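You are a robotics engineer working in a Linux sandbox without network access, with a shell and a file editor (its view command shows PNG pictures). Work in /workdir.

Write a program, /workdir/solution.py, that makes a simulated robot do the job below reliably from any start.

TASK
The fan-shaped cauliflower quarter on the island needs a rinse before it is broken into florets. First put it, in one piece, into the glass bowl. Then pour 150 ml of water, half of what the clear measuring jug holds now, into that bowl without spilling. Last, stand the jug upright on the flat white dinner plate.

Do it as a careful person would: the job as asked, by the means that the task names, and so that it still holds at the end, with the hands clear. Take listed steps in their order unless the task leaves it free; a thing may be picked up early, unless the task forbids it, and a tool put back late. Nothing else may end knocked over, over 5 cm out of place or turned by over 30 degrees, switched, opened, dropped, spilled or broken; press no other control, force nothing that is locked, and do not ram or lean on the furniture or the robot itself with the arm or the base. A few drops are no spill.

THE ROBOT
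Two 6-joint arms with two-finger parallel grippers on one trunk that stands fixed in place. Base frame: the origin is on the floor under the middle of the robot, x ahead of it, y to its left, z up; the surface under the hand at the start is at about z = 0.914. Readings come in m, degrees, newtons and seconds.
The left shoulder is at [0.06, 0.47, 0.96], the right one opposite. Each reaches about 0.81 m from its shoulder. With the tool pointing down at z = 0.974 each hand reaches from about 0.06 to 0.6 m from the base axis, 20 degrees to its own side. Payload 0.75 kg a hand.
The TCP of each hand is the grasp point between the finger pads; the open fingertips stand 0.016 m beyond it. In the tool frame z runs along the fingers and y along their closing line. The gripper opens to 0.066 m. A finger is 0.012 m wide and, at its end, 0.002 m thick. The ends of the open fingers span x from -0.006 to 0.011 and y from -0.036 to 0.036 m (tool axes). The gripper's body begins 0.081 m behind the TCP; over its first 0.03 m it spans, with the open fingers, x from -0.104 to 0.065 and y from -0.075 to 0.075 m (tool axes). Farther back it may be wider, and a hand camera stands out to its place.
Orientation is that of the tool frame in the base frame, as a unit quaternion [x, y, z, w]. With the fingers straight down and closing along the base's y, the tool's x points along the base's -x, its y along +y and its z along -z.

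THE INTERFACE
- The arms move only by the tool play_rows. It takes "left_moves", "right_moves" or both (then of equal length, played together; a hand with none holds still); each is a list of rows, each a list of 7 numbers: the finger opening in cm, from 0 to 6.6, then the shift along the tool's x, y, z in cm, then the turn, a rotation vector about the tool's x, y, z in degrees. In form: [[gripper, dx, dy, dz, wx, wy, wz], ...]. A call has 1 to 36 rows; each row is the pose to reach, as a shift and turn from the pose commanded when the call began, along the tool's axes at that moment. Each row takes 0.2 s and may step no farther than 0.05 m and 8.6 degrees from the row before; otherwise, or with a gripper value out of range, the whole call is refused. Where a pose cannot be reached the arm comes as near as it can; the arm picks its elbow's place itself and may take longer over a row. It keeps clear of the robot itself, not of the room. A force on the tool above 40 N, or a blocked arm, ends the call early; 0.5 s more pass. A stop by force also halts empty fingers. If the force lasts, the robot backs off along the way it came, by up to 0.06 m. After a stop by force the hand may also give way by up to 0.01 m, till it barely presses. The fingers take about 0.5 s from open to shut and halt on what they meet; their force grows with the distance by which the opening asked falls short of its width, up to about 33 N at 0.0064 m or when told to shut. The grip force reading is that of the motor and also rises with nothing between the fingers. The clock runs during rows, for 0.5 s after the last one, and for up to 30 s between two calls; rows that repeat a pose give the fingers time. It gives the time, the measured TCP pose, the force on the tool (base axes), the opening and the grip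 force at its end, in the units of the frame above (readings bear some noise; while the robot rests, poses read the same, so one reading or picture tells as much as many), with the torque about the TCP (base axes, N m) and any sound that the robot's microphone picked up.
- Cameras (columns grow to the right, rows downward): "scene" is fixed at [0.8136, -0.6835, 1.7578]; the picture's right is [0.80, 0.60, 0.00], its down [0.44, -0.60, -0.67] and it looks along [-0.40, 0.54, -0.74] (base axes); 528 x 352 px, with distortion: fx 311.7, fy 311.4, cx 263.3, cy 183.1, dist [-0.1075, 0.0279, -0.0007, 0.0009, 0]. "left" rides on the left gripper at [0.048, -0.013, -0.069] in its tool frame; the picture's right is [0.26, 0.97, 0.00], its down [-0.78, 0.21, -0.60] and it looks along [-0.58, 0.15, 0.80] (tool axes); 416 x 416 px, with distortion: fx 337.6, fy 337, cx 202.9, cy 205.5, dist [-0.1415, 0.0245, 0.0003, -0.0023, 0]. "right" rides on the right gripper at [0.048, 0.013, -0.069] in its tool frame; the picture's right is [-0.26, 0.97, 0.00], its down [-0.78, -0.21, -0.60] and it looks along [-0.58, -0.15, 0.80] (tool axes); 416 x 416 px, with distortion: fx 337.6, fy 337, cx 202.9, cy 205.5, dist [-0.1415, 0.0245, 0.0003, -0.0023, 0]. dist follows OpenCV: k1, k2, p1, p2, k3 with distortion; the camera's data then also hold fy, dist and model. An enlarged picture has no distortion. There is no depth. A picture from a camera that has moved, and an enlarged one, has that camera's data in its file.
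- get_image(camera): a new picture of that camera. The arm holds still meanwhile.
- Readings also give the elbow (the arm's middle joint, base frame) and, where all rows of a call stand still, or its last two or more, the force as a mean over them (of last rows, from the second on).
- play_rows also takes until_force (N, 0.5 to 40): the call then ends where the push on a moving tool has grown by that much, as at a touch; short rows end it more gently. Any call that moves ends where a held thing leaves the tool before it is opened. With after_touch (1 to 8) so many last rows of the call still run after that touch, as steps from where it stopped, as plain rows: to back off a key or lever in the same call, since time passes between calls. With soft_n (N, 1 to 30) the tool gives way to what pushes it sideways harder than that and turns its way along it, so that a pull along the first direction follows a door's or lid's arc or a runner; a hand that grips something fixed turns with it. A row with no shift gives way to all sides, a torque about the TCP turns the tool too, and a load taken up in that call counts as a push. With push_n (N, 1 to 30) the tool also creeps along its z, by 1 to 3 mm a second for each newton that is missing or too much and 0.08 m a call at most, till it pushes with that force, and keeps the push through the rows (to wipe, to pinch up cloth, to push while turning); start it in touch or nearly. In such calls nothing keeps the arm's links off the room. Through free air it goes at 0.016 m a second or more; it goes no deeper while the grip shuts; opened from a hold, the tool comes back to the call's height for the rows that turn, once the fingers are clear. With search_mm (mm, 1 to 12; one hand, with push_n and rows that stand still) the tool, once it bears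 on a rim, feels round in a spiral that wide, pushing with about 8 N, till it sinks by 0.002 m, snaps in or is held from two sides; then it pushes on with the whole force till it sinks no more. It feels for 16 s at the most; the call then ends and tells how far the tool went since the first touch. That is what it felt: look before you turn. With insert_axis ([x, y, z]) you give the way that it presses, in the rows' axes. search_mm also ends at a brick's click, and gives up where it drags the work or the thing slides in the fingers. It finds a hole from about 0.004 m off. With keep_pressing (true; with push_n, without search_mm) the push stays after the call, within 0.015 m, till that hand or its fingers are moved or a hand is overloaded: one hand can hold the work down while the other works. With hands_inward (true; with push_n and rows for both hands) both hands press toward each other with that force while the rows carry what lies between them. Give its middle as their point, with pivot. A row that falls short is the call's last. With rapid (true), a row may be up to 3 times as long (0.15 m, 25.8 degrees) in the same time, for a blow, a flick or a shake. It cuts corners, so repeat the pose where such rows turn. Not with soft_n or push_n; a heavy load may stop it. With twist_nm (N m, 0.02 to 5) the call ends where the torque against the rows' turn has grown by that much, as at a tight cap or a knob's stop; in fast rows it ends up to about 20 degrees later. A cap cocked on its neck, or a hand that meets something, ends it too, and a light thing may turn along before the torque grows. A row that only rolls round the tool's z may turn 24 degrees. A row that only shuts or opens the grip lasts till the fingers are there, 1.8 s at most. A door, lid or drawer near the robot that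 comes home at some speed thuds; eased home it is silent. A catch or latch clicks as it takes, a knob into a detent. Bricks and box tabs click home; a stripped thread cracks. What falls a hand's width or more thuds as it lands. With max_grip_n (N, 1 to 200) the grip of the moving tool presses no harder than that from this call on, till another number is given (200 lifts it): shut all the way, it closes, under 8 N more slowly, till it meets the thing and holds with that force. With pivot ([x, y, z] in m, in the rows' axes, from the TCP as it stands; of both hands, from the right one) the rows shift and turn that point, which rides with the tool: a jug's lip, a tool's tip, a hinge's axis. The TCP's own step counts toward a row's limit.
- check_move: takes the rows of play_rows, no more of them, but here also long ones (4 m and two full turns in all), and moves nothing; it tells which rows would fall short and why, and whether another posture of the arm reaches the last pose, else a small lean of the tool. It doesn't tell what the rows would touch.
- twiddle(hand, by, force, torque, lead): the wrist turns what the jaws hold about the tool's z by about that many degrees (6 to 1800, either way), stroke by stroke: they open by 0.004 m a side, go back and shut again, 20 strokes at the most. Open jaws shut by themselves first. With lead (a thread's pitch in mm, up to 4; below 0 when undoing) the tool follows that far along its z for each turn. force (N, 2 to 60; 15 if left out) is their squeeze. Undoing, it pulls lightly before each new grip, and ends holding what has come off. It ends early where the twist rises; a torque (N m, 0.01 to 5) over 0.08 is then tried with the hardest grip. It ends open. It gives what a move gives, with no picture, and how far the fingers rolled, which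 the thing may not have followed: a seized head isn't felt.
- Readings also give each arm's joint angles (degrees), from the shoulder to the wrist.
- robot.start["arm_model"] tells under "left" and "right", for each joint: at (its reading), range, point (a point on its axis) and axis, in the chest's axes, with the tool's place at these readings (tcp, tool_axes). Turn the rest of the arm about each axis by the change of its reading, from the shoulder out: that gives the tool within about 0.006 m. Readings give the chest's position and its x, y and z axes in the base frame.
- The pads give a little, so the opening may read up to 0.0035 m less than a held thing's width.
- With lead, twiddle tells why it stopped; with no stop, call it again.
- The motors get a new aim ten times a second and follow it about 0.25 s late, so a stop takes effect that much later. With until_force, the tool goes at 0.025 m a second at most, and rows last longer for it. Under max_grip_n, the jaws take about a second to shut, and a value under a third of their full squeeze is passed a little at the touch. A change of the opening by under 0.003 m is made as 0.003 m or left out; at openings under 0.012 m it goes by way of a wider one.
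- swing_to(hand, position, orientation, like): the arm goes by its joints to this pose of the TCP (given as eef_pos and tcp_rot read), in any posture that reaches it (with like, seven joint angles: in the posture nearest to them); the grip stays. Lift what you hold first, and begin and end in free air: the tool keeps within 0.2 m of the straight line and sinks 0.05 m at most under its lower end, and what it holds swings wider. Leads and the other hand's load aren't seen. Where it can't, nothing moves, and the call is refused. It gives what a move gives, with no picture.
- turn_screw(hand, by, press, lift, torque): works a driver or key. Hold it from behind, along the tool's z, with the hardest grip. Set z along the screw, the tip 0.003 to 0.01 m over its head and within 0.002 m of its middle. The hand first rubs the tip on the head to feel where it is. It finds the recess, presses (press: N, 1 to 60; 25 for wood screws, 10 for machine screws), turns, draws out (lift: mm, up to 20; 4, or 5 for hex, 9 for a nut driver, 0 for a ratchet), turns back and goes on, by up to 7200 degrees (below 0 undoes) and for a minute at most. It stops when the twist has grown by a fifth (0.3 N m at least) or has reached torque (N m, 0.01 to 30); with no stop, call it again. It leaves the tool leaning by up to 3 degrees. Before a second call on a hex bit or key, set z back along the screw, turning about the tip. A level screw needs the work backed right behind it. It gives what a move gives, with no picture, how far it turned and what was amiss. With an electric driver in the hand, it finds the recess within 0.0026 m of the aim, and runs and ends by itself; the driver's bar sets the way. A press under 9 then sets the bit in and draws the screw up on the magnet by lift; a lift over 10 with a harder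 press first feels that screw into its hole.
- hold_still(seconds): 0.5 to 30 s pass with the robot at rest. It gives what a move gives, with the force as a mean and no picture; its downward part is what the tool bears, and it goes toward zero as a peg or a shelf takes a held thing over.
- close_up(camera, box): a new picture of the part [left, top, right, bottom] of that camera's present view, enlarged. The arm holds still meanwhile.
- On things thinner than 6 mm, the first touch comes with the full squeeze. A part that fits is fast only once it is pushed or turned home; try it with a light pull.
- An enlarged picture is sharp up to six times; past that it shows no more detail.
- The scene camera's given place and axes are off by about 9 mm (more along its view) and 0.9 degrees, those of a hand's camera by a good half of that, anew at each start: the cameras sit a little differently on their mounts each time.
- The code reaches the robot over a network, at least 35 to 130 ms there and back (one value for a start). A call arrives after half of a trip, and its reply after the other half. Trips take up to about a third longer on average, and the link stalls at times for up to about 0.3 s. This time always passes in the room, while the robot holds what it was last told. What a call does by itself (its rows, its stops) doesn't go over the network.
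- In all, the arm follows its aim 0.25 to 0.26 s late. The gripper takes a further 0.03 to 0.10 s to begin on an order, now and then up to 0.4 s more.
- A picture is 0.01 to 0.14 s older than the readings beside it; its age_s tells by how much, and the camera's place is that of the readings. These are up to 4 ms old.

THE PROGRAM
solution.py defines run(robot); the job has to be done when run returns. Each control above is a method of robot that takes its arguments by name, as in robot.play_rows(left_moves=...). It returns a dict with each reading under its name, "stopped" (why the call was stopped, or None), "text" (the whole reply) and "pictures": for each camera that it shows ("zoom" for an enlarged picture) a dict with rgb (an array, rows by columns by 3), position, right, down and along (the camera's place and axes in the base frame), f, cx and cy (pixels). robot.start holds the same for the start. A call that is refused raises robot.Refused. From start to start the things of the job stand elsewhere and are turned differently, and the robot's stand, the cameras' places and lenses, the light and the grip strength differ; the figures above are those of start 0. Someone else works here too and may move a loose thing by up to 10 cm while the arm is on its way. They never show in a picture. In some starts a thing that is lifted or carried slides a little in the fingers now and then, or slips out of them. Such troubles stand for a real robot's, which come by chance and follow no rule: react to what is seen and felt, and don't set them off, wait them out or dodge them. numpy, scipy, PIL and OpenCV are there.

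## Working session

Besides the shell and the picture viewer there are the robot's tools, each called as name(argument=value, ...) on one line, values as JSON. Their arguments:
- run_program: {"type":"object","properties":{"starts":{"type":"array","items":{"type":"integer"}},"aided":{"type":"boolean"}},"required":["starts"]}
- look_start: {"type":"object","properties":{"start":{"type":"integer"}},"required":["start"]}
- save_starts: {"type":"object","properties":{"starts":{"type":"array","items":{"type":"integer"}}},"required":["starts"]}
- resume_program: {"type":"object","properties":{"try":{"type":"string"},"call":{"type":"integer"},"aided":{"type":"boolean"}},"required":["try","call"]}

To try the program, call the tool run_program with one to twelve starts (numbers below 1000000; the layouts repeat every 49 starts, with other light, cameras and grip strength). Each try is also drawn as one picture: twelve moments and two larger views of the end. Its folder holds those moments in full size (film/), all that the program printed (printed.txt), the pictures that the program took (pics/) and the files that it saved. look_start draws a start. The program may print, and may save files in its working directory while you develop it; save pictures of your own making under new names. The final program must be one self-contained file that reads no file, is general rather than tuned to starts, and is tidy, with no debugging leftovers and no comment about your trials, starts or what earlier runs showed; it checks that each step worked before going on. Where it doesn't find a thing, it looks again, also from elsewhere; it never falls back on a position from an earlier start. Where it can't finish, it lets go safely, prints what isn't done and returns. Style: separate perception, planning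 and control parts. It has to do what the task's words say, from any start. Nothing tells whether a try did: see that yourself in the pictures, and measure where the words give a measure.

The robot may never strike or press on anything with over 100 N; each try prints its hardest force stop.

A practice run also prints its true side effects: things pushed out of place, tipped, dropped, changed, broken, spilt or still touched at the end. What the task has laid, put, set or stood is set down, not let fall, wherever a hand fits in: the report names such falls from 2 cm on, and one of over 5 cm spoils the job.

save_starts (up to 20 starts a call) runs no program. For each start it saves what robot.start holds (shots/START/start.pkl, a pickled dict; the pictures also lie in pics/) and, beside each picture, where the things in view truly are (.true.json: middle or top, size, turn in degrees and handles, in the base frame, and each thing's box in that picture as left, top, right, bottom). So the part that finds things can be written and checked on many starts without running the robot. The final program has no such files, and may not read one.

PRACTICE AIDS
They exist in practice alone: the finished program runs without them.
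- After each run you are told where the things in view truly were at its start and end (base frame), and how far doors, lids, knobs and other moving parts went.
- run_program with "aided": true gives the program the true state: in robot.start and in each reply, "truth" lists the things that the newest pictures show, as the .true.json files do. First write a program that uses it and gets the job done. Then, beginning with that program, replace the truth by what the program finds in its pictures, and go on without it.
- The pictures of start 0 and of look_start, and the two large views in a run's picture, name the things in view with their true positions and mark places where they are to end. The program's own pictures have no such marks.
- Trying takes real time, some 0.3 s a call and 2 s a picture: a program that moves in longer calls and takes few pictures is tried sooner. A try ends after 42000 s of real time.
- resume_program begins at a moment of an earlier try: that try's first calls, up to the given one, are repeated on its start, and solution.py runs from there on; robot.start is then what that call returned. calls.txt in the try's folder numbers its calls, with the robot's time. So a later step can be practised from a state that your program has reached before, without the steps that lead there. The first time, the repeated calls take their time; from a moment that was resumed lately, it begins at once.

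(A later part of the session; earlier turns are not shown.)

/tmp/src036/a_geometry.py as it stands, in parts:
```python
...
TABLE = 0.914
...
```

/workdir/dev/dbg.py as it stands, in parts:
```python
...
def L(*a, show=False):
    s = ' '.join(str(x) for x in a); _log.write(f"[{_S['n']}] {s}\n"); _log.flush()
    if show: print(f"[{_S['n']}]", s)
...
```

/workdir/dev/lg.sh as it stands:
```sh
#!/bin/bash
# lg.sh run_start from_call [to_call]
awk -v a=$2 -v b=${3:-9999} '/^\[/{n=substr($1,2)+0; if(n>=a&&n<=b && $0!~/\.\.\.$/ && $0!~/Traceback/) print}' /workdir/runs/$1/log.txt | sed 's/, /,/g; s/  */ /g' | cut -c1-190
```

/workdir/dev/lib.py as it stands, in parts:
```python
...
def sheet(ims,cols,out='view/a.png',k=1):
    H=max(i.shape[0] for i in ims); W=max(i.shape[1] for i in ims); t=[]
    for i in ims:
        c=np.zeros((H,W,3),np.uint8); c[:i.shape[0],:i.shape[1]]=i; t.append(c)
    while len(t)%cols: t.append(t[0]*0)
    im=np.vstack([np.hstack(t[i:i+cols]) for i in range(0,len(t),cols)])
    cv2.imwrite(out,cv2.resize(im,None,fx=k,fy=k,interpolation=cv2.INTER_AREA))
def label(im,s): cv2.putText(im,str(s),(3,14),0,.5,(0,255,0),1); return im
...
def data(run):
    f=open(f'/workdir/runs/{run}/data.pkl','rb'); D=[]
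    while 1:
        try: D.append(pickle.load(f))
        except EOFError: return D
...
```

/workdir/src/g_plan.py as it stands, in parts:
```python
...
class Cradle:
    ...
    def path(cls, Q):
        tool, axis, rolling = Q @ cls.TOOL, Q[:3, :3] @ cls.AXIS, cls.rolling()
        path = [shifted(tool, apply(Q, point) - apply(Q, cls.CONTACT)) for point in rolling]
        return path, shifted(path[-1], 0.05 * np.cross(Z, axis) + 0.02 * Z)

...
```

```bash
cd /workdir; for s in 55 57 58 63 50; do echo "== $s"; grep -E "REL|still|left [0-9]|level|take ok|lift ok|STOP|set_down ok|tilt ok" runs/047_start$s/log.txt | sed -E 's/, /,/g; s/ +/ /g; s/ err=.*q=[^ ]*//; s/ shift \[[^]]*\]//' | cut -c1-150 | awk '/level/{printf "  %s/%s/%s", $4,$5,$6; next}{print}' ; done | head -150
```

```text
== 55
[33] take ok t=39 w=0.0098 g=20.8 ([0.509,-0.07,0.987],-170.0,0,0.914)
[37] lift ok t=45 w=0.0109 g=21.1 ([0.511,-0.073,1.047],-173.0,4,0.967)
[49] set_down ok t=65 ([0.397,-0.075,0.986],179.0,0,0.914)
[69] take ok t=91 w=0.0098 g=21.1 ([0.393,-0.074,0.987],180.0,0,0.914)
[73] lift ok t=96 w=0.011 g=20.6 ([0.391,-0.066,1.052],-173.0,5,0.971)
  0.75/0.82/284  0.75/0.81/282[84] REL 0.75 slid -1 err [-4,9,-3] z seen/fk [-15,5] yaw 2 tilt 7.7/7 chg [-4.2,-6.2,9.2] w 0.0116
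[84] left 283 goal 144 next 65.3
[89] still ([0.395,0.145,1.13],-173.0,59,1.014)
[91] tilt ok t=133 w=0.0109 g=21.1 ([0.287,0.154,1.041],-174.0,6,0.958)
  0.78/0.82/303  0.77/0.82/302[99] REL 0.77 slid -4 err [-1,5,-2] z seen/fk [-9,-5] yaw 1 tilt 6.5/6 chg [-4.9,3.2,7.9] w 0.0109
[99] left 302 goal 144 next 71.7
[106] still ([0.396,0.147,1.14],-174.0,65,1.027)
[107] tilt ok t=166 w=0.0098 g=20.7 ([0.285,0.157,1.043],-175.0,9,0.956)
  0.78/0.83/202  0.71/0.83/197[115] REL 0.71 slid -8 err [-2,2,-3] z seen/fk [-5,-7] yaw 1 tilt 7.4/9 chg [-5.3,6.1,6.4] w 0.0098
[115] left 199 goal 144 next 74.3
[122] still ([0.397,0.153,1.139],-173.0,67,1.028)
[123] tilt ok t=199 w=0.0097 g=21.0 ([0.287,0.162,1.041],-175.0,9,0.952)
  0.70/0.81/149  0.77/0.82/158  0.78/0.83/161[135] REL 0.78 slid -3 err [-7,1,-8] z seen/fk [-10,-3] yaw 1 tilt 10.3/9 chg [-5.6,8.7,5.9] w 0.0097
[135] left 160 goal 144 next 75.1
[140] still ([0.408,0.154,1.144],-174.0,68,1.034)
[141] tilt ok t=233 w=0.0097 g=21.0 ([0.292,0.164,1.045],-176.0,9,0.956)
  0.71/0.79/136  0.72/0.81/135[149] REL 0.72 slid -9 err [-1,1,-3] z seen/fk [-6,-9] yaw 2 tilt 7.7/9 chg [-5.3,5.4,6.0] w 0.0097
[163] set_down ok t=265 ([0.403,-0.027,0.986],-171.0,0,0.914)
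[191] take ok t=300 w=0.0098 g=21.4 ([0.404,-0.027,0.987],-170.0,0,0.914)
[195] lift ok t=306 w=0.0096 g=21.1 ([0.404,-0.026,1.059],-171.0,2,0.983)
  0.63/0.89/153[202] REL 0.63 slid 13 err [-5,-9,-13] z seen/fk [-30,0] yaw 6 tilt 0.8/1 chg [-1.0,0.2,6.6] w 0.0096
[212] set_down ok t=333 ([0.45,-0.314,0.993],-179.0,0,0.92)
== 57
[29] take ok t=36 w=0.0039 g=17.4 ([0.502,-0.056,0.987],103.0,0,0.914)
[60] take ok t=88 w=0.0098 g=33.3 ([0.497,-0.063,0.987],131.0,0,0.914)
[63] lift ok t=93 w=0.0095 g=32.7 ([0.5,-0.064,1.057],131.0,1,0.982)
[76] set_down ok t=118 ([0.445,-0.008,0.986],-170.0,0,0.914)
[96] take ok t=144 w=0.0098 g=33.1 ([0.447,-0.008,0.987],-169.0,0,0.914)
[99] lift ok t=149 w=0.0098 g=32.3 ([0.445,-0.005,1.05],-169.0,1,0.975)
  0.55/0.00/218  0.75/0.87/307  0.52/0.00/215  0.75/0.87/308[119] REL 0.63 slid -5 err [3,-2,2] z seen/fk [0,-3] yaw -2 tilt 0.8/1 chg [-0.1,0.7,-1.0] w 0.0098
[119] left 308 goal 153 next 64.7
[126] still ([0.422,0.173,1.124],-180.0,63,1.012)
[128] tilt ok t=198 w=0.0098 g=33.1 ([0.332,0.168,1.035],-179.0,1,0.96)
  0.57/0.43/112  0.73/0.88/234  0.55/0.43/98  0.72/0.87/232[144] REL 0.50 slid -6 err [0,-2,3] z seen/fk [1,2] yaw -2 tilt 1.0/1 chg [-0.1,0.5,-0.5] w 0.0098
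[144] left 233 goal 153 next 68.2
[149] still ([0.423,0.176,1.132],-179.0,67,1.021)
[151] tilt ok t=243 w=0.0095 g=32.7 ([0.334,0.17,1.033],-179.0,1,0.958)
  0.55/0.42/80  0.74/0.90/177  0.55/0.00/57  0.74/0.90/177[167] REL 0.48 slid -6 err [1,-3,4] z seen/fk [0,4] yaw -1 tilt 1.0/1 chg [-0.3,0.3,-0.3] w 0.0095
[167] left 177 goal 153 next 69.6
[171] still ([0.425,0.178,1.134],-179.0,68,1.024)
[172] tilt ok t=284 w=0.0095 g=32.8 ([0.334,0.167,1.022],-177.0,5,0.942)
  0.53/0.74/123  0.54/0.72/127[180] REL 0.54 slid -1 err [3,4,11] z seen/fk [-7,16] yaw 5 tilt 4.9/5 chg [-4.6,-1.6,7.2] w 0.0095
[196] set_down ok t=322 ([0.442,-0.038,0.986],-176.0,0,0.914)
[218] take ok t=353 w=0.0095 g=33.3 ([0.44,-0.038,0.987],-175.0,0,0.914)
[221] lift ok t=358 w=0.0095 g=33.1 ([0.439,-0.037,1.056],-176.0,1,0.981)
[224] STOP stopped in row 13 (right hand): the held thing left the tool; the commanded pose is now the measured one
[252] take ok t=405 w=0.0098 g=32.9 ([0.463,-0.116,0.987],-173.0,1,0.913)
[256] lift ok t=411 w=0.0095 g=33.4 ([0.464,-0.117,1.054],-175.0,1,0.98)
  0.64/0.86/147[265] REL 0.64 slid 6 err [5,-9,-4] z seen/fk [-20,3] yaw -0 tilt 2.8/3 chg [2.4,-1.3,-4.4] w 0.0095
[274] set_down ok t=440 ([0.495,-0.316,0.993],175.0,0,0.92)
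== 58
[35] take ok t=42 w=0.0101 g=22.5 ([0.501,-0.097,0.987],-173.0,0,0.914)
[38] lift ok t=46 w=0.0109 g=21.5 ([0.501,-0.102,1.046],-177.0,5,0.964)
[53] set_down ok t=72 ([0.388,-0.064,0.986],-156.0,0,0.914)
[81] take ok t=107 w=0.0098 g=22.2 ([0.393,-0.062,0.987],-156.0,0,0.914)
[84] lift ok t=112 w=0.0109 g=21.8 ([0.39,-0.056,1.048],-151.0,5,0.967)
  0.65/0.86/317  0.65/0.84/316[97] REL 0.65 slid 5 err [-3,4,-1] z seen/fk [-17,9] yaw 7 tilt 5.3/6 chg [-4.2,-3.7,9.5] w 0.0109
[97] left 316 goal 153 next 64.7
[102] still ([0.396,0.046,1.134],-132.0,59,1.019)
[104] tilt ok t=147 w=0.0104 g=21.5 ([0.312,-0.037,1.037],-136.0,5,0.959)
  0.70/0.81/294  0.69/0.81/292[112] REL 0.69 slid 3 err [8,-4,3] z seen/fk [-10,1] yaw 1 tilt 4.7/5 chg [-4.7,0.2,-0.1] w 0.0104
[112] left 293 goal 153 next 70.5
[119] still ([0.383,0.058,1.14],-135.0,64,1.029)
[121] tilt ok t=182 w=0.0098 g=22.1 ([0.3,-0.026,1.038],-136.0,7,0.955)
  0.62/0.81/214  0.61/0.81/216[129] REL 0.61 slid 9 err [-3,1,-1] z seen/fk [-10,5] yaw 12 tilt 7.9/7 chg [-7.5,4.7,10.6] w 0.0098
[129] left 215 goal 153 next 73.3
[134] still ([0.391,0.049,1.144],-141.0,67,1.036)
[136] tilt ok t=214 w=0.0098 g=22.4 ([0.31,-0.033,1.026],-139.0,10,0.941)
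  0.69/0.83/152  0.67/0.84/154[144] REL 0.67 slid 18 err [14,-11,5] z seen/fk [-10,13] yaw 1 tilt 11.1/10 chg [-10.8,2.5,-2.6] w 0.0098
[159] set_down ok t=246 ([0.375,-0.051,0.986],-146.0,0,0.914)
[183] take ok t=276 w=0.0101 g=21.8 ([0.372,-0.052,0.987],-147.0,0,0.914)
[187] lift ok t=282 w=0.0095 g=22.0 ([0.374,-0.052,1.056],-148.0,0,0.983)
  0.65/0.79/159[199] REL 0.65 slid 1 err [4,-5,-3] z seen/fk [-18,-4] yaw -3 tilt 1.7/1 chg [0.7,1.4,-6.6] w 0.0098
[207] set_down ok t=312 ([0.409,-0.333,0.993],-169.0,0,0.92)
== 63
[28] take ok t=31 w=0.0075 g=18.2 ([0.469,-0.075,0.987],-76.0,1,0.913)
[55] take ok t=72 w=0.0099 g=22.7 ([0.461,-0.075,0.987],-145.0,0,0.914)
[59] lift ok t=80 w=0.0104 g=22.8 ([0.461,-0.071,1.049],-143.0,3,0.971)
  0.65/0.78/307  0.66/0.78/312[71] REL 0.66 slid -2 err [6,-2,0] z seen/fk [-13,3] yaw -4 tilt 3.1/3 chg [-0.9,-3.4,-3.1] w 0.0104
[71] left 309 goal 152 next 64.8
[76] still ([0.54,0.087,1.125],-134.0,63,1.015)
[77] STOP stopped in row 30 (left hand): the held thing left the tool; the commanded pose is now the measured one
[99] take ok t=147 w=0.0046 g=13.4 ([0.458,-0.01,0.986],45.0,0,0.914)
[125] take ok t=188 w=0.0041 g=13.5 ([0.446,-0.008,0.987],87.0,0,0.914)
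[154] take ok t=233 w=0.0099 g=22.7 ([0.429,-0.02,0.987],150.0,0,0.914)
[158] lift ok t=238 w=0.0096 g=22.9 ([0.431,-0.018,1.054],152.0,1,0.98)
  0.69/0.83/236  0.70/0.83/236[170] REL 0.70 slid -0 err [5,0,-1] z seen/fk [-14,2] yaw -4 tilt 2.7/3 chg [-1.4,-2.3,-1.5] w 0.0099
[170] left 236 goal 152 next 64.8
[176] still ([0.542,0.085,1.124],-130.0,64,1.01)
[179] tilt ok t=283 w=0.0096 g=22.7 ([0.474,0.014,1.021],-133.0,9,0.937)
  0.77/0.78/222  0.77/0.78/223[187] REL 0.77 slid 4 err [13,-4,11] z seen/fk [-10,15] yaw -0 tilt 8.2/9 chg [-7.6,-3.5,1.4] w 0.0096
[187] left 223 goal 152 next 67.9
[194] still ([0.529,0.091,1.125],-129.0,69,1.014)
[196] tilt ok t=318 w=0.0093 g=23.0 ([0.459,0.021,1.027],-133.0,9,0.943)
  0.73/0.78/140  0.75/0.78/147[204] REL 0.75 slid 4 err [12,-6,10] z seen/fk [-8,10] yaw -0 tilt 8.6/9 chg [-7.9,-2.3,1.5] w 0.0093
[217] set_down ok t=349 ([0.479,0.009,0.986],-173.0,0,0.914)
[241] take ok t=379 w=0.0096 g=23.4 ([0.486,0.011,0.987],-173.0,0,0.914)
[244] lift ok t=384 w=0.0096 g=22.7 ([0.488,0.011,1.053],-173.0,1,0.978)
  0.67/0.00/34[251] REL 0.67 slid 2 err [2,-1,-4] z seen/fk [-19,2] yaw -0 tilt 2.1/2 chg [-0.2,-2.1,-0.5] w 0.0096
[259] set_down ok t=409 ([0.492,-0.319,0.993],-180.0,0,0.92)
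== 50
[34] take ok t=37 w=0.0061 g=21.7 ([0.448,0.045,0.991],83.0,7,0.906)
[72] take ok t=90 w=0.0096 g=25.7 ([0.439,0.043,0.987],141.0,0,0.914)
[76] lift ok t=96 w=0.0096 g=26.9 ([0.441,0.039,1.056],139.0,1,0.982)
[91] set_down ok t=121 ([0.393,-0.023,0.986],-152.0,0,0.914)
[120] take ok t=154 w=0.0035 g=16.3 ([0.394,-0.014,0.987],-144.0,1,0.913)
[150] take ok t=197 w=0.0099 g=26.4 ([0.397,-0.017,0.987],-126.0,0,0.914)
[154] lift ok t=204 w=0.0096 g=27.3 ([0.395,-0.017,1.056],-126.0,0,0.983)
  0.68/0.75/309  0.69/0.77/309[166] REL 0.69 slid -3 err [-2,4,3] z seen/fk [-8,0] yaw 3 tilt 1.2/2 chg [-0.9,-0.0,3.6] w 0.0096
[166] left 309 goal 160 next 64.3
[173] still ([0.324,0.168,1.133],-131.0,63,1.022)
[175] tilt ok t=242 w=0.0096 g=27.0 ([0.244,0.092,1.034],-134.0,3,0.957)
  0.71/0.81/239  0.72/0.82/239[183] REL 0.72 slid -3 err [0,2,6] z seen/fk [-7,6] yaw 3 tilt 2.6/3 chg [-2.7,-0.4,4.5] w 0.0096
[183] left 239 goal 160 next 67.8
[188] still ([0.327,0.171,1.136],-130.0,66,1.026)
[190] tilt ok t=273 w=0.0096 g=27.1 ([0.241,0.092,1.035],-134.0,3,0.959)
  0.71/0.78/185  0.72/0.79/184[198] REL 0.72 slid -4 err [8,-7,7] z seen/fk [-5,5] yaw -6 tilt 3.0/3 chg [-3.1,-0.5,-5.0] w 0.0096
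[198] left 184 goal 160 next 69.2
[205] still ([0.317,0.18,1.138],-130.0,68,1.029)
[207] tilt ok t=306 w=0.0099 g=26.8 ([0.236,0.102,1.017],-135.0,8,0.935)
  0.66/0.72/160  0.66/0.74/160[215] REL 0.66 slid 10 err [7,-6,8] z seen/fk [-10,22] yaw 3 tilt 8.0/8 chg [-7.7,-0.7,3.1] w 0.0096
[230] set_down ok t=339 ([0.378,0.004,0.986],-135.0,0,0.914)
[264] take ok t=383 w=0.0096 g=26.8 ([0.381,0.007,0.987],-134.0,0,0.914)
[268] lift ok t=389 w=0.0096 g=27.1 ([0.383,0.008,1.053],-135.0,2,0.977)
  0.66/0.79/169[276] REL 0.66 slid -3 err [3,2,-1] z seen/fk [-12,-6] yaw -1 tilt 1.5/2 chg [0.2,1.4,0.7] w 0.0096
[285] set_down ok t=416 ([0.407,-0.24,0.993],-163.0,0,0.92)
```

```bash
cd /workdir; cat dev/d.py; dev/lg.sh 047_start57 218 236; echo; dev/lg.sh 047_start63 71 90; python3 dev/d.py 047_start63:72:80; python3 dev/d.py 047_start57:219:228
```

```text
exec(open('dev/lib.py').read())
def show(run,a,b,name='jug'):
    print('==',run)
    for d in data(run):
        if a<=d['n']<=b:
            t=next((t for t in d['truth'] or [] if name in t['name']),None)
            tm=d['text'].split('time')[1][:9] if 'time' in d['text'] else ''
            print(d['n'],d['side'][0],tm.split('\n')[0],'w',d['w'],'g',d['g'],'tcp',d['pose'][:3,3].round(3).tolist(),'err',((d['pose']-d['goal'])[:3,3]*1000).round().astype(int).tolist(),t and (t['centre'],t['yaw'],t['tilt'],t['foot_top_z'][0]),'STOP' if d['stop'] else '')
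if __name__=='__main__':
    for x in sys.argv[1:]:
        r,a,b,*n=x.split(':'); show(r,int(a),int(b),*n)
[218] width 0.0095 at [362,-55,991] ([0.44,-0.038,0.987],-175.0,0,0.914)
[218] take ok t=353 w=0.0095 g=33.3 err=[1,-1,1] F=9 q=[38.0,14.0,105.0,76.0,48.0,-104.0] ([0.44,-0.038,0.987],-175.0,0,0.914)
[221] lift ok t=358 w=0.0095 g=33.1 err=[-1,0,0] F=5 q=[38.0,8.0,100.0,67.0,49.0,-93.0] ([0.439,-0.037,1.056],-176.0,1,0.981)
[222] fit 222s Plate 0.73 [0.51,-0.324,0.916] yaw -0 tilt 0.3 d [1,-1,2] [-0.2,0.1,-0.1]
[222] plan right handle None [0.51,-0.324,0.922] yaw 180 tilt 0.0 h 0.07
[224] STOP stopped in row 13 (right hand): the held thing left the tool; the commanded pose is now the measured one
[224] carry SETBACK stopped in row 13 (right hand): the held thing left the tool; the commanded pose is now the measured one
[224] step SETBACK stopped in row 13 (right hand): the held thing left the tool; the commanded pose is now the measured one
[228] let_go ok t=373 ([0.464,-0.115,0.986],-172.0,0,0.914)
[230] recover ok t=375 True ([0.464,-0.115,0.986],-172.0,0,0.914)
[231] fit 231s Jug 0.61 [0.483,-0.125,0.9] yaw -171 tilt 2.5 d [26,-80,-79] [1.8,1.8,4.8]
[232] fit 232s Plate 0.83 [0.512,-0.326,0.916] yaw -0 tilt 0.3 d [2,-3,2] [-0.3,0.1,-0.1]
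[232] done ok t=375 False ([0.464,-0.115,0.986],-172.0,0,0.914)
[233] fit 233s Bowl 0.69 [0.559,0.159,0.906] yaw -0 tilt 1.1 d [0,0,-8] [-0.8,-0.7,-0.2]
[234] fit 234s Plate 0.83 [0.512,-0.326,0.916] yaw -0 tilt 0.3 d [0,0,2] [-0.3,0.1,-0.0]
[235] fit 235s Jug 0.68 [0.48,-0.121,0.91] yaw -173 tilt 0.7 d [-3,4,-4] [-0.7,-0.1,-1.9]
[235] plan right handle None [0.512,-0.326,0.922] yaw 180 tilt 0.0 h 0.07

[71] level 071s 0.66 0.78 312 ml
[71] water 309 goal 152
[71] REL 0.66 slid -2 err [6,-2,0] z seen/fk [-13,3] yaw -4 tilt 3.1/3 chg [-0.9,-3.4,-3.1] shift [-6,7] w 0.0104
[71] left 309 goal 152 next 64.8
[76] still ([0.54,0.087,1.125],-134.0,63,1.015)
[77] STOP stopped in row 30 (left hand): the held thing left the tool; the commanded pose is now the measured one
[77] tilt SETBACK stopped in row 30 (left hand): the held thing left the tool; the commanded pose is now the measured one
[77] step SETBACK stopped in row 30 (left hand): the held thing left the tool; the commanded pose is now the measured one
[81] let_go ok t=124 ([0.456,-0.012,0.986],47.0,0,0.914)
[83] recover ok t=126 True ([0.456,-0.012,0.986],47.0,0,0.914)
[83] done ok t=126 False ([0.456,-0.012,0.986],47.0,0,0.914)
[84] fit 084s Bowl 0.73 [0.644,0.168,0.918] yaw -0 tilt 1.1 d [-1,2,4] [1.1,0.3,-0.4]
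[85] fit 085s Plate 0.85 [0.507,-0.31,0.914] yaw -0 tilt 0.2 d [0,0,0] [0.2,0.1,-0.1]
[86] fit 086s Jug 0.61 [0.43,-0.003,0.892] yaw 49 tilt 4.7 d [-34,48,-87] [4.0,-5.6,-166.8]
[87] fit 087s Jug 0.65 [0.435,-0.008,0.908] yaw 48 tilt 0.6 d [5,-5,-6] [0.6,0.2,-0.2]
[87] water 237 goal 152
[88] fit 088s Jug 0.71 [0.436,-0.008,0.91] yaw 49 tilt 0.9 d [6,-5,-4] [0.9,0.2,0.3]
[88] water 235 goal 152
[88] plan right rim None [0.43,-0.003,0.914] yaw 109 tilt 0.0 h 0.0
== 047_start63
72 l : 93.6 w 0.0104 g 22.2 tcp [0.405, -0.033, 1.041] err [0, -2, 1] ([0.467, 0.018, 1.038], -134.0, 1, 0.964) 
73 l : 98.5 w 0.0101 g 22.6 tcp [0.48, 0.044, 1.17] err [1, 1, 0] ([0.527, 0.072, 1.109], -136.0, 47, 0.995) 
74 l : 99.5 w 0.0101 g 23.0 tcp [0.479, 0.043, 1.171] err [0, 0, 1] ([0.526, 0.071, 1.109], -135.0, 48, 0.995) 
75 l : 104.8 w 0.0099 g 22.9 tcp [0.506, 0.071, 1.198] err [0, 0, 0] ([0.54, 0.087, 1.125], -134.0, 63, 1.015) 
77 l : 116.3 w 0.0 g 17.4 tcp [0.418, -0.018, 1.086] err [14, 14, 46] ([0.454, 0.007, 0.991], 90.0, 9, 0.905) STOP
78 l : 118.0 w 0.0281 g 0.1 tcp [0.418, -0.018, 1.086] err [0, 0, 0] ([0.456, -0.012, 0.986], 47.0, 0, 0.914) 
79 l : 120.4 w 0.0281 g 0.0 tcp [0.366, 0.037, 1.098] err [-1, 1, 12] ([0.456, -0.012, 0.986], 47.0, 0, 0.914) 
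80 l : 121.5 w 0.0661 g 0.2 tcp [0.365, 0.037, 1.098] err [-1, 1, 11] ([0.456, -0.012, 0.986], 47.0, 0, 0.914) 
== 047_start57
219 r : 355.9 w 0.0095 g 33.2 tcp [0.358, -0.055, 1.065] err [-3, -1, 8] ([0.437, -0.038, 1.064], -176.0, 1, 0.989) 
220 r : 356.9 w 0.0095 g 32.4 tcp [0.361, -0.053, 1.064] err [0, 0, 7] ([0.439, -0.036, 1.064], -176.0, 2, 0.988) 
221 r : 358.0 w 0.0095 g 33.1 tcp [0.36, -0.054, 1.057] err [-1, 0, 0] ([0.439, -0.037, 1.056], -176.0, 1, 0.981) 
223 r : 360.3 w 0.0095 g 32.9 tcp [0.359, -0.054, 1.054] err [-1, 0, -3] ([0.438, -0.037, 1.052], -176.0, 0, 0.978) 
224 r : 364.0 w 0.0 g 24.7 tcp [0.392, -0.213, 1.064] err [-20, 113, 6] ([0.464, -0.115, 0.987], -172.0, 0, 0.914) STOP
225 r : 366.3 w 0.028 g 0.0 tcp [0.392, -0.213, 1.064] err [0, 0, 0] ([0.464, -0.115, 0.986], -172.0, 0, 0.914) 
226 r : 368.7 w 0.028 g 0.1 tcp [0.388, -0.287, 1.07] err [-1, 1, 7] ([0.464, -0.115, 0.986], -172.0, 0, 0.914) 
227 r : 370.8 w 0.0661 g 0.0 tcp [0.388, -0.287, 1.07] err [-1, 1, 7] ([0.464, -0.115, 0.986], -172.0, 0, 0.914) 
228 r : 373.1 w 0.0661 g 0.0 tcp [0.304, -0.469, 1.148] err [3, 1, -10] ([0.464, -0.115, 0.986], -172.0, 0, 0.914) 
```

View /workdir/runs/047_start63/film.png

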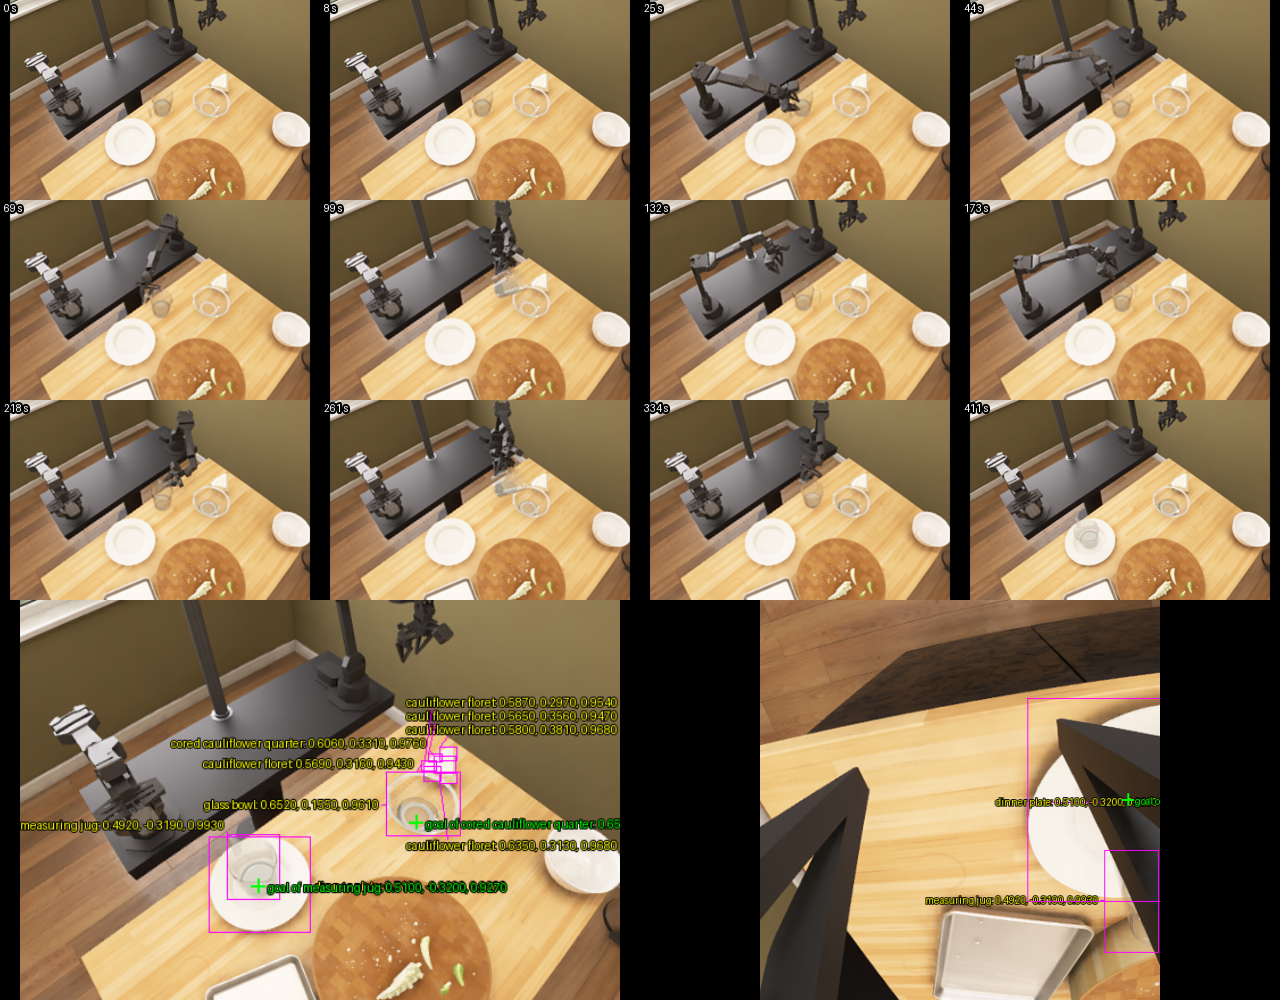

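```bash
cd /workdir; cat > /tmp/a.py <<'E'
exec(open('dev/lib.py').read())
import os
for run in sorted(glob.glob('runs/0[34]*')):
    if not os.path.exists(run+'/data.pkl'): continue
    try: D=data(run[5:])
    except Exception: continue
    for i,d in enumerate(D):
        if d['stop'] and 'left the tool' in d['stop']:
            def j(d):
                t=next((t for t in d['truth'] or [] if 'jug' in t['name']),None); return t and (t['centre'][:2],'tilt',t['tilt'],'h',round((t['foot_top_z'][0]-TABLE)*1000))
            print(run[5:],d['n'],d['stop'][11:18],'before',j(D[i-1]),'w',D[i-1]['w'],'tcp z',round((d['pose'][2,3]-TABLE)*1000),'after',j(D[min(i+2,len(D)-1)]))
E
python3 /tmp/a.py; echo; grep -E "width|SETBACK|plan |close_in ok|inspect err" runs/047_start60/log.txt | sed -E 's/ g=.*q=/ q=/; s/, /,/g; s/\.0,/,/g; s/ +/ /g' | grep -v "step SET" | cut -c1-130 | head -64
```

```text
031_start47 194 row 14  before ([0.463, 0.124], 'tilt', 69, 'h', 160) w 0.0097 tcp z 280 after ([0.324, 0.0], 'tilt', 86, 'h', -963)
036_start50 299 row 7 ( before ([0.412, 0.02], 'tilt', 0, 'h', 0) w 0.0096 tcp z 193 after ([0.362, 0.013], 'tilt', 0, 'h', 0)
036_start54 97 row 10  before ([0.35, -0.101], 'tilt', 0, 'h', 0) w 0.0097 tcp z 197 after ([0.421, -0.083], 'tilt', 0, 'h', 0)
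036_start57 182 row 17  before ([0.365, 0.031], 'tilt', 50, 'h', 70) w 0.0084 tcp z 311 after ([0.305, 0.259], 'tilt', 86, 'h', -955)
036_start58 153 row 1 ( before ([0.31, -0.04], 'tilt', 14, 'h', -1) w 0.0109 tcp z 158 after ([0.25, -0.119], 'tilt', 154, 'h', -919)
036_start63 130 row 32  before ([0.458, -0.069], 'tilt', 4, 'h', 53) w 0.0099 tcp z 165 after ([0.472, -0.04], 'tilt', 0, 'h', 0)
036_start63 210 row 3 ( before ([0.475, 0.006], 'tilt', 9, 'h', 23) w 0.0099 tcp z 187 after ([0.523, 0.128], 'tilt', 86, 'h', -40)
037_start54 14 row 1 ( before ([0.355, -0.108], 'tilt', 7, 'h', 28) w 0.0096 tcp z 173 after ([0.387, -0.092], 'tilt', 0, 'h', 0)
038_start58 14 row 1 ( before ([0.348, -0.067], 'tilt', 24, 'h', -10) w 0.0 tcp z 176 after ([0.255, -0.068], 'tilt', 76, 'h', -929)
040_start58 48 row 1 ( before ([0.333, -0.04], 'tilt', 9, 'h', 18) w 0.0104 tcp z 161 after ([0.204, -0.168], 'tilt', 69, 'h', -947)
042_start58 34 row 17  before ([0.342, -0.005], 'tilt', 10, 'h', 33) w 0.0101 tcp z 252 after ([0.229, -0.036], 'tilt', 146, 'h', -144)
045_start57 189 row 4 ( before ([0.54, -0.074], 'tilt', 40, 'h', 26) w 0.0087 tcp z 211 after ([0.575, 0.007], 'tilt', 86, 'h', -40)
046_start53 502 row 3 ( before ([0.371, -0.083], 'tilt', 0, 'h', 0) w 0.028 tcp z 73 after ([0.371, -0.075], 'tilt', 0, 'h', 0)
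046_start57 155 row 3 ( before ([0.531, -0.093], 'tilt', 41, 'h', 34) w 0.0087 tcp z 208 after ([0.653, -0.023], 'tilt', 86, 'h', -49)
046_start58 116 row 5 ( before ([0.501, -0.101], 'tilt', 38, 'h', 39) w 0.009 tcp z 241 after ([0.428, -0.386], 'tilt', 80, 'h', -23)
047_start57 224 row 13  before ([0.438, -0.037], 'tilt', 0, 'h', 64) w 0.0095 tcp z 149 after ([0.464, -0.115], 'tilt', 0, 'h', 0)
047_start63 77 row 30  before ([0.54, 0.087], 'tilt', 63, 'h', 101) w 0.0099 tcp z 172 after ([0.456, -0.012], 'tilt', 0, 'h', 0)

[14] plan right handle 165 [0.249,0.091,0.966] yaw 165 tilt 0.0 h 0.07
[18] inspect err [-12,-18] -1 from [-71,-24,-174] 42 ([0.355,-0.164,0.986],86,0,0.914)
[18] plan right handle 165 [0.229,0.076,0.966] yaw 165 tilt 0.0 h 0.07
[22] close_in ok t=23 w=0.0659 q=[83,16,102,-59,74,116.0] ([0.355,-0.164,0.986],86,0,0.914)
[27] width 0.0099 at [353,-106,969] ([0.355,-0.169,0.986],86,0,0.914)
[32] width 0.0097 at [359,-109,968] ([0.355,-0.171,0.987],85,0,0.914)
[36] width 0.0097 at [365,-109,967] ([0.359,-0.171,0.987],85,0,0.914)
[39] width 0.0097 at [370,-110,967] ([0.365,-0.172,0.987],84,0,0.914)
[42] width 0.0097 at [377,-110,968] ([0.372,-0.172,0.987],83,0,0.914)
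[45] width 0.0097 at [382,-112,969] ([0.377,-0.173,0.987],83,0,0.914)
[45] take SETBACK the fingers do not hold the handle well
[48] let_go SETBACK the right hand has no free way
[55] plan right handle 165 [0.229,0.076,0.966] yaw 165 tilt 0.0 h 0.07
[60] inspect err [-3,-22] -1 from [-40,-44,-191] 40 ([0.377,-0.173,0.986],83,0,0.914)
[60] plan right handle 165 [0.237,0.072,0.966] yaw 165 tilt 0.0 h 0.07
[64] close_in ok t=79 w=0.0657 q=[77,15,99,-56,73,112.0] ([0.377,-0.173,0.986],83,0,0.914)
[69] width 0.0099 at [379,-112,970] ([0.377,-0.175,0.986],83,0,0.914)
[73] width 0.0097 at [386,-114,972] ([0.377,-0.176,0.986],83,0,0.914)
[76] width 0.0097 at [390,-116,971] ([0.38,-0.178,0.987],82,0,0.914)
[79] width 0.0097 at [397,-117,971] ([0.387,-0.179,0.987],82,0,0.914)
[82] width 0.0097 at [404,-117,969] ([0.394,-0.179,0.987],81,0,0.914)
[85] width 0.0097 at [410,-118,970] ([0.399,-0.18,0.986],80,0,0.914)
[85] take SETBACK the fingers do not hold the handle well
[88] let_go SETBACK the right hand has no free way
[95] plan right rim None [0.395,-0.212,0.914] yaw -12 tilt 0.0 h 0.0
[100] inspect err [-1,-2] -2 from [16,100,-124] 34 ([0.399,-0.18,0.986],80,0,0.914)
[100] plan right rim None [0.395,-0.194,0.914] yaw -12 tilt 0.0 h 0.0
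[104] close_in ok t=135 w=0.0657 q=[12,-10,106,43,58,-60.0] ([0.399,-0.18,0.986],80,0,0.914)
[109] width 0.0046 at [456,-219,1063] ([0.403,-0.177,0.987],77,0,0.914)
[109] plan right rim None [0.405,-0.193,0.914] yaw -12 tilt 0.0 h 0.0
[120] plan right handle 300 [0.541,-0.155,0.966] yaw -60 tilt 0.0 h 0.07
[124] inspect err [2,5] 1 from [-64,60,-191] 50 ([0.42,-0.209,0.986],-19,0,0.914)
[124] plan right handle 300 [0.537,-0.134,0.966] yaw -60 tilt 0.0 h 0.07
[128] close_in ok t=176 w=0.0659 q=[-1,11,114,76,62,-114.0] ([0.42,-0.209,0.986],-19,0,0.914)
[133] width 0.0103 at [521,-244,1002] ([0.433,-0.209,0.987],-12,0,0.914)
[137] width 0.0097 at [524,-240,1002] ([0.435,-0.208,0.987],-12,0,0.914)
[141] width 0.0099 at [526,-233,1002] ([0.437,-0.202,0.987],-11,0,0.914)
[144] width 0.0099 at [528,-227,1003] ([0.438,-0.196,0.987],-11,0,0.914)
[147] width 0.0101 at [530,-222,1001] ([0.441,-0.19,0.987],-11,0,0.914)
[151] width 0.0101 at [530,-216,1002] ([0.441,-0.185,0.986],-10,0,0.914)
[151] take SETBACK the fingers do not hold the handle well
[154] let_go SETBACK the right hand has no free way
[161] plan right handle 300 [0.537,-0.134,0.966] yaw -60 tilt 0.0 h 0.07
[167] inspect err [2,5] 0 from [-72,80,-172] 49 ([0.441,-0.185,0.986],-10,0,0.914)
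[167] plan right handle 300 [0.538,-0.133,0.966] yaw -60 tilt 0.0 h 0.07
[171] close_in ok t=235 w=0.0659 q=[3,20,99,73,68,-109.0] ([0.441,-0.185,0.986],-10,0,0.914)
[175] width 0.0099 at [545,-206,1004] ([0.455,-0.179,0.986],0,0,0.914)
[178] width 0.0101 at [546,-201,1005] ([0.456,-0.179,0.986],0,0,0.914)
[182] width 0.0103 at [547,-194,1006] ([0.457,-0.174,0.987],0,0,0.914)
[185] width 0.0105 at [547,-188,1005] ([0.457,-0.168,0.987],0,0,0.914)
[188] width 0.0103 at [548,-182,1005] ([0.458,-0.162,0.987],1,0,0.914)
[191] width 0.0105 at [549,-177,1004] ([0.459,-0.156,0.987],1,0,0.914)
[191] take SETBACK the fingers do not hold the handle well
[203] plan right rim None [0.448,-0.153,0.914] yaw -73 tilt 0.0 h 0.0
[215] inspect err [-4,6] 2 from [65,43,-283] 25 ([0.459,-0.156,0.986],0,0,0.914)
[215] plan right rim None [0.443,-0.15,0.914] yaw -73 tilt 0.0 h 0.0
[219] close_in ok t=300 w=0.0659 q=[24,-8,102,26,44,-29.0] ([0.459,-0.156,0.986],0,0,0.914)
[223] width 0.0092 at [509,-182,1051] ([0.469,-0.154,0.987],-7,0,0.914)
[223] plan right rim None [0.466,-0.145,0.914] yaw -73 tilt 0.0 h 0.0
[234] plan right handle 300 [0.561,-0.129,0.966] yaw -60 tilt 0.0 h 0.07
[238] inspect err [-3,0] 0 from [-67,79,-165] 43 ([0.464,-0.162,0.986],-94,0,0.914)
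[238] plan right handle 300 [0.531,-0.141,0.966] yaw -60 tilt 0.0 h 0.07
[243] close_in ok t=342 w=0.0659 q=[58,-5,130,-73,49,114.0] ([0.464,-0.162,0.986],-94,0,0.914)
[247] width 0.0101 at [460,-269,972] ([0.466,-0.171,0.987],-90,0,0.914)
```

```bash
cd /workdir; cat > /tmp/a.py <<'E'
exec(open('dev/lib.py').read())
import re
ims=[]
for run,idx in (('57',(0,1,8,12)),('55',(0,2,6,8)),('58',(0,6)),('63',(6,8))):
    r=f'runs/047_start{run}'; L=re.findall(r'  level (\w+) (\S+) (\S+) (\d+)',open(r+'/log.txt').read())
    for i in idx:
        im=cv2.imread(f'{r}/o{L[i][0]}.jpg'); im=im[:,70:-70] if im.shape[1]>500 else cv2.resize(im,(352,352))
        ims.append(label(im.copy(),f'      {run} '+' '.join(L[i])))
sheet(ims,4,k=1)
E
python3 /tmp/a.py
```

```text
(no output)
```

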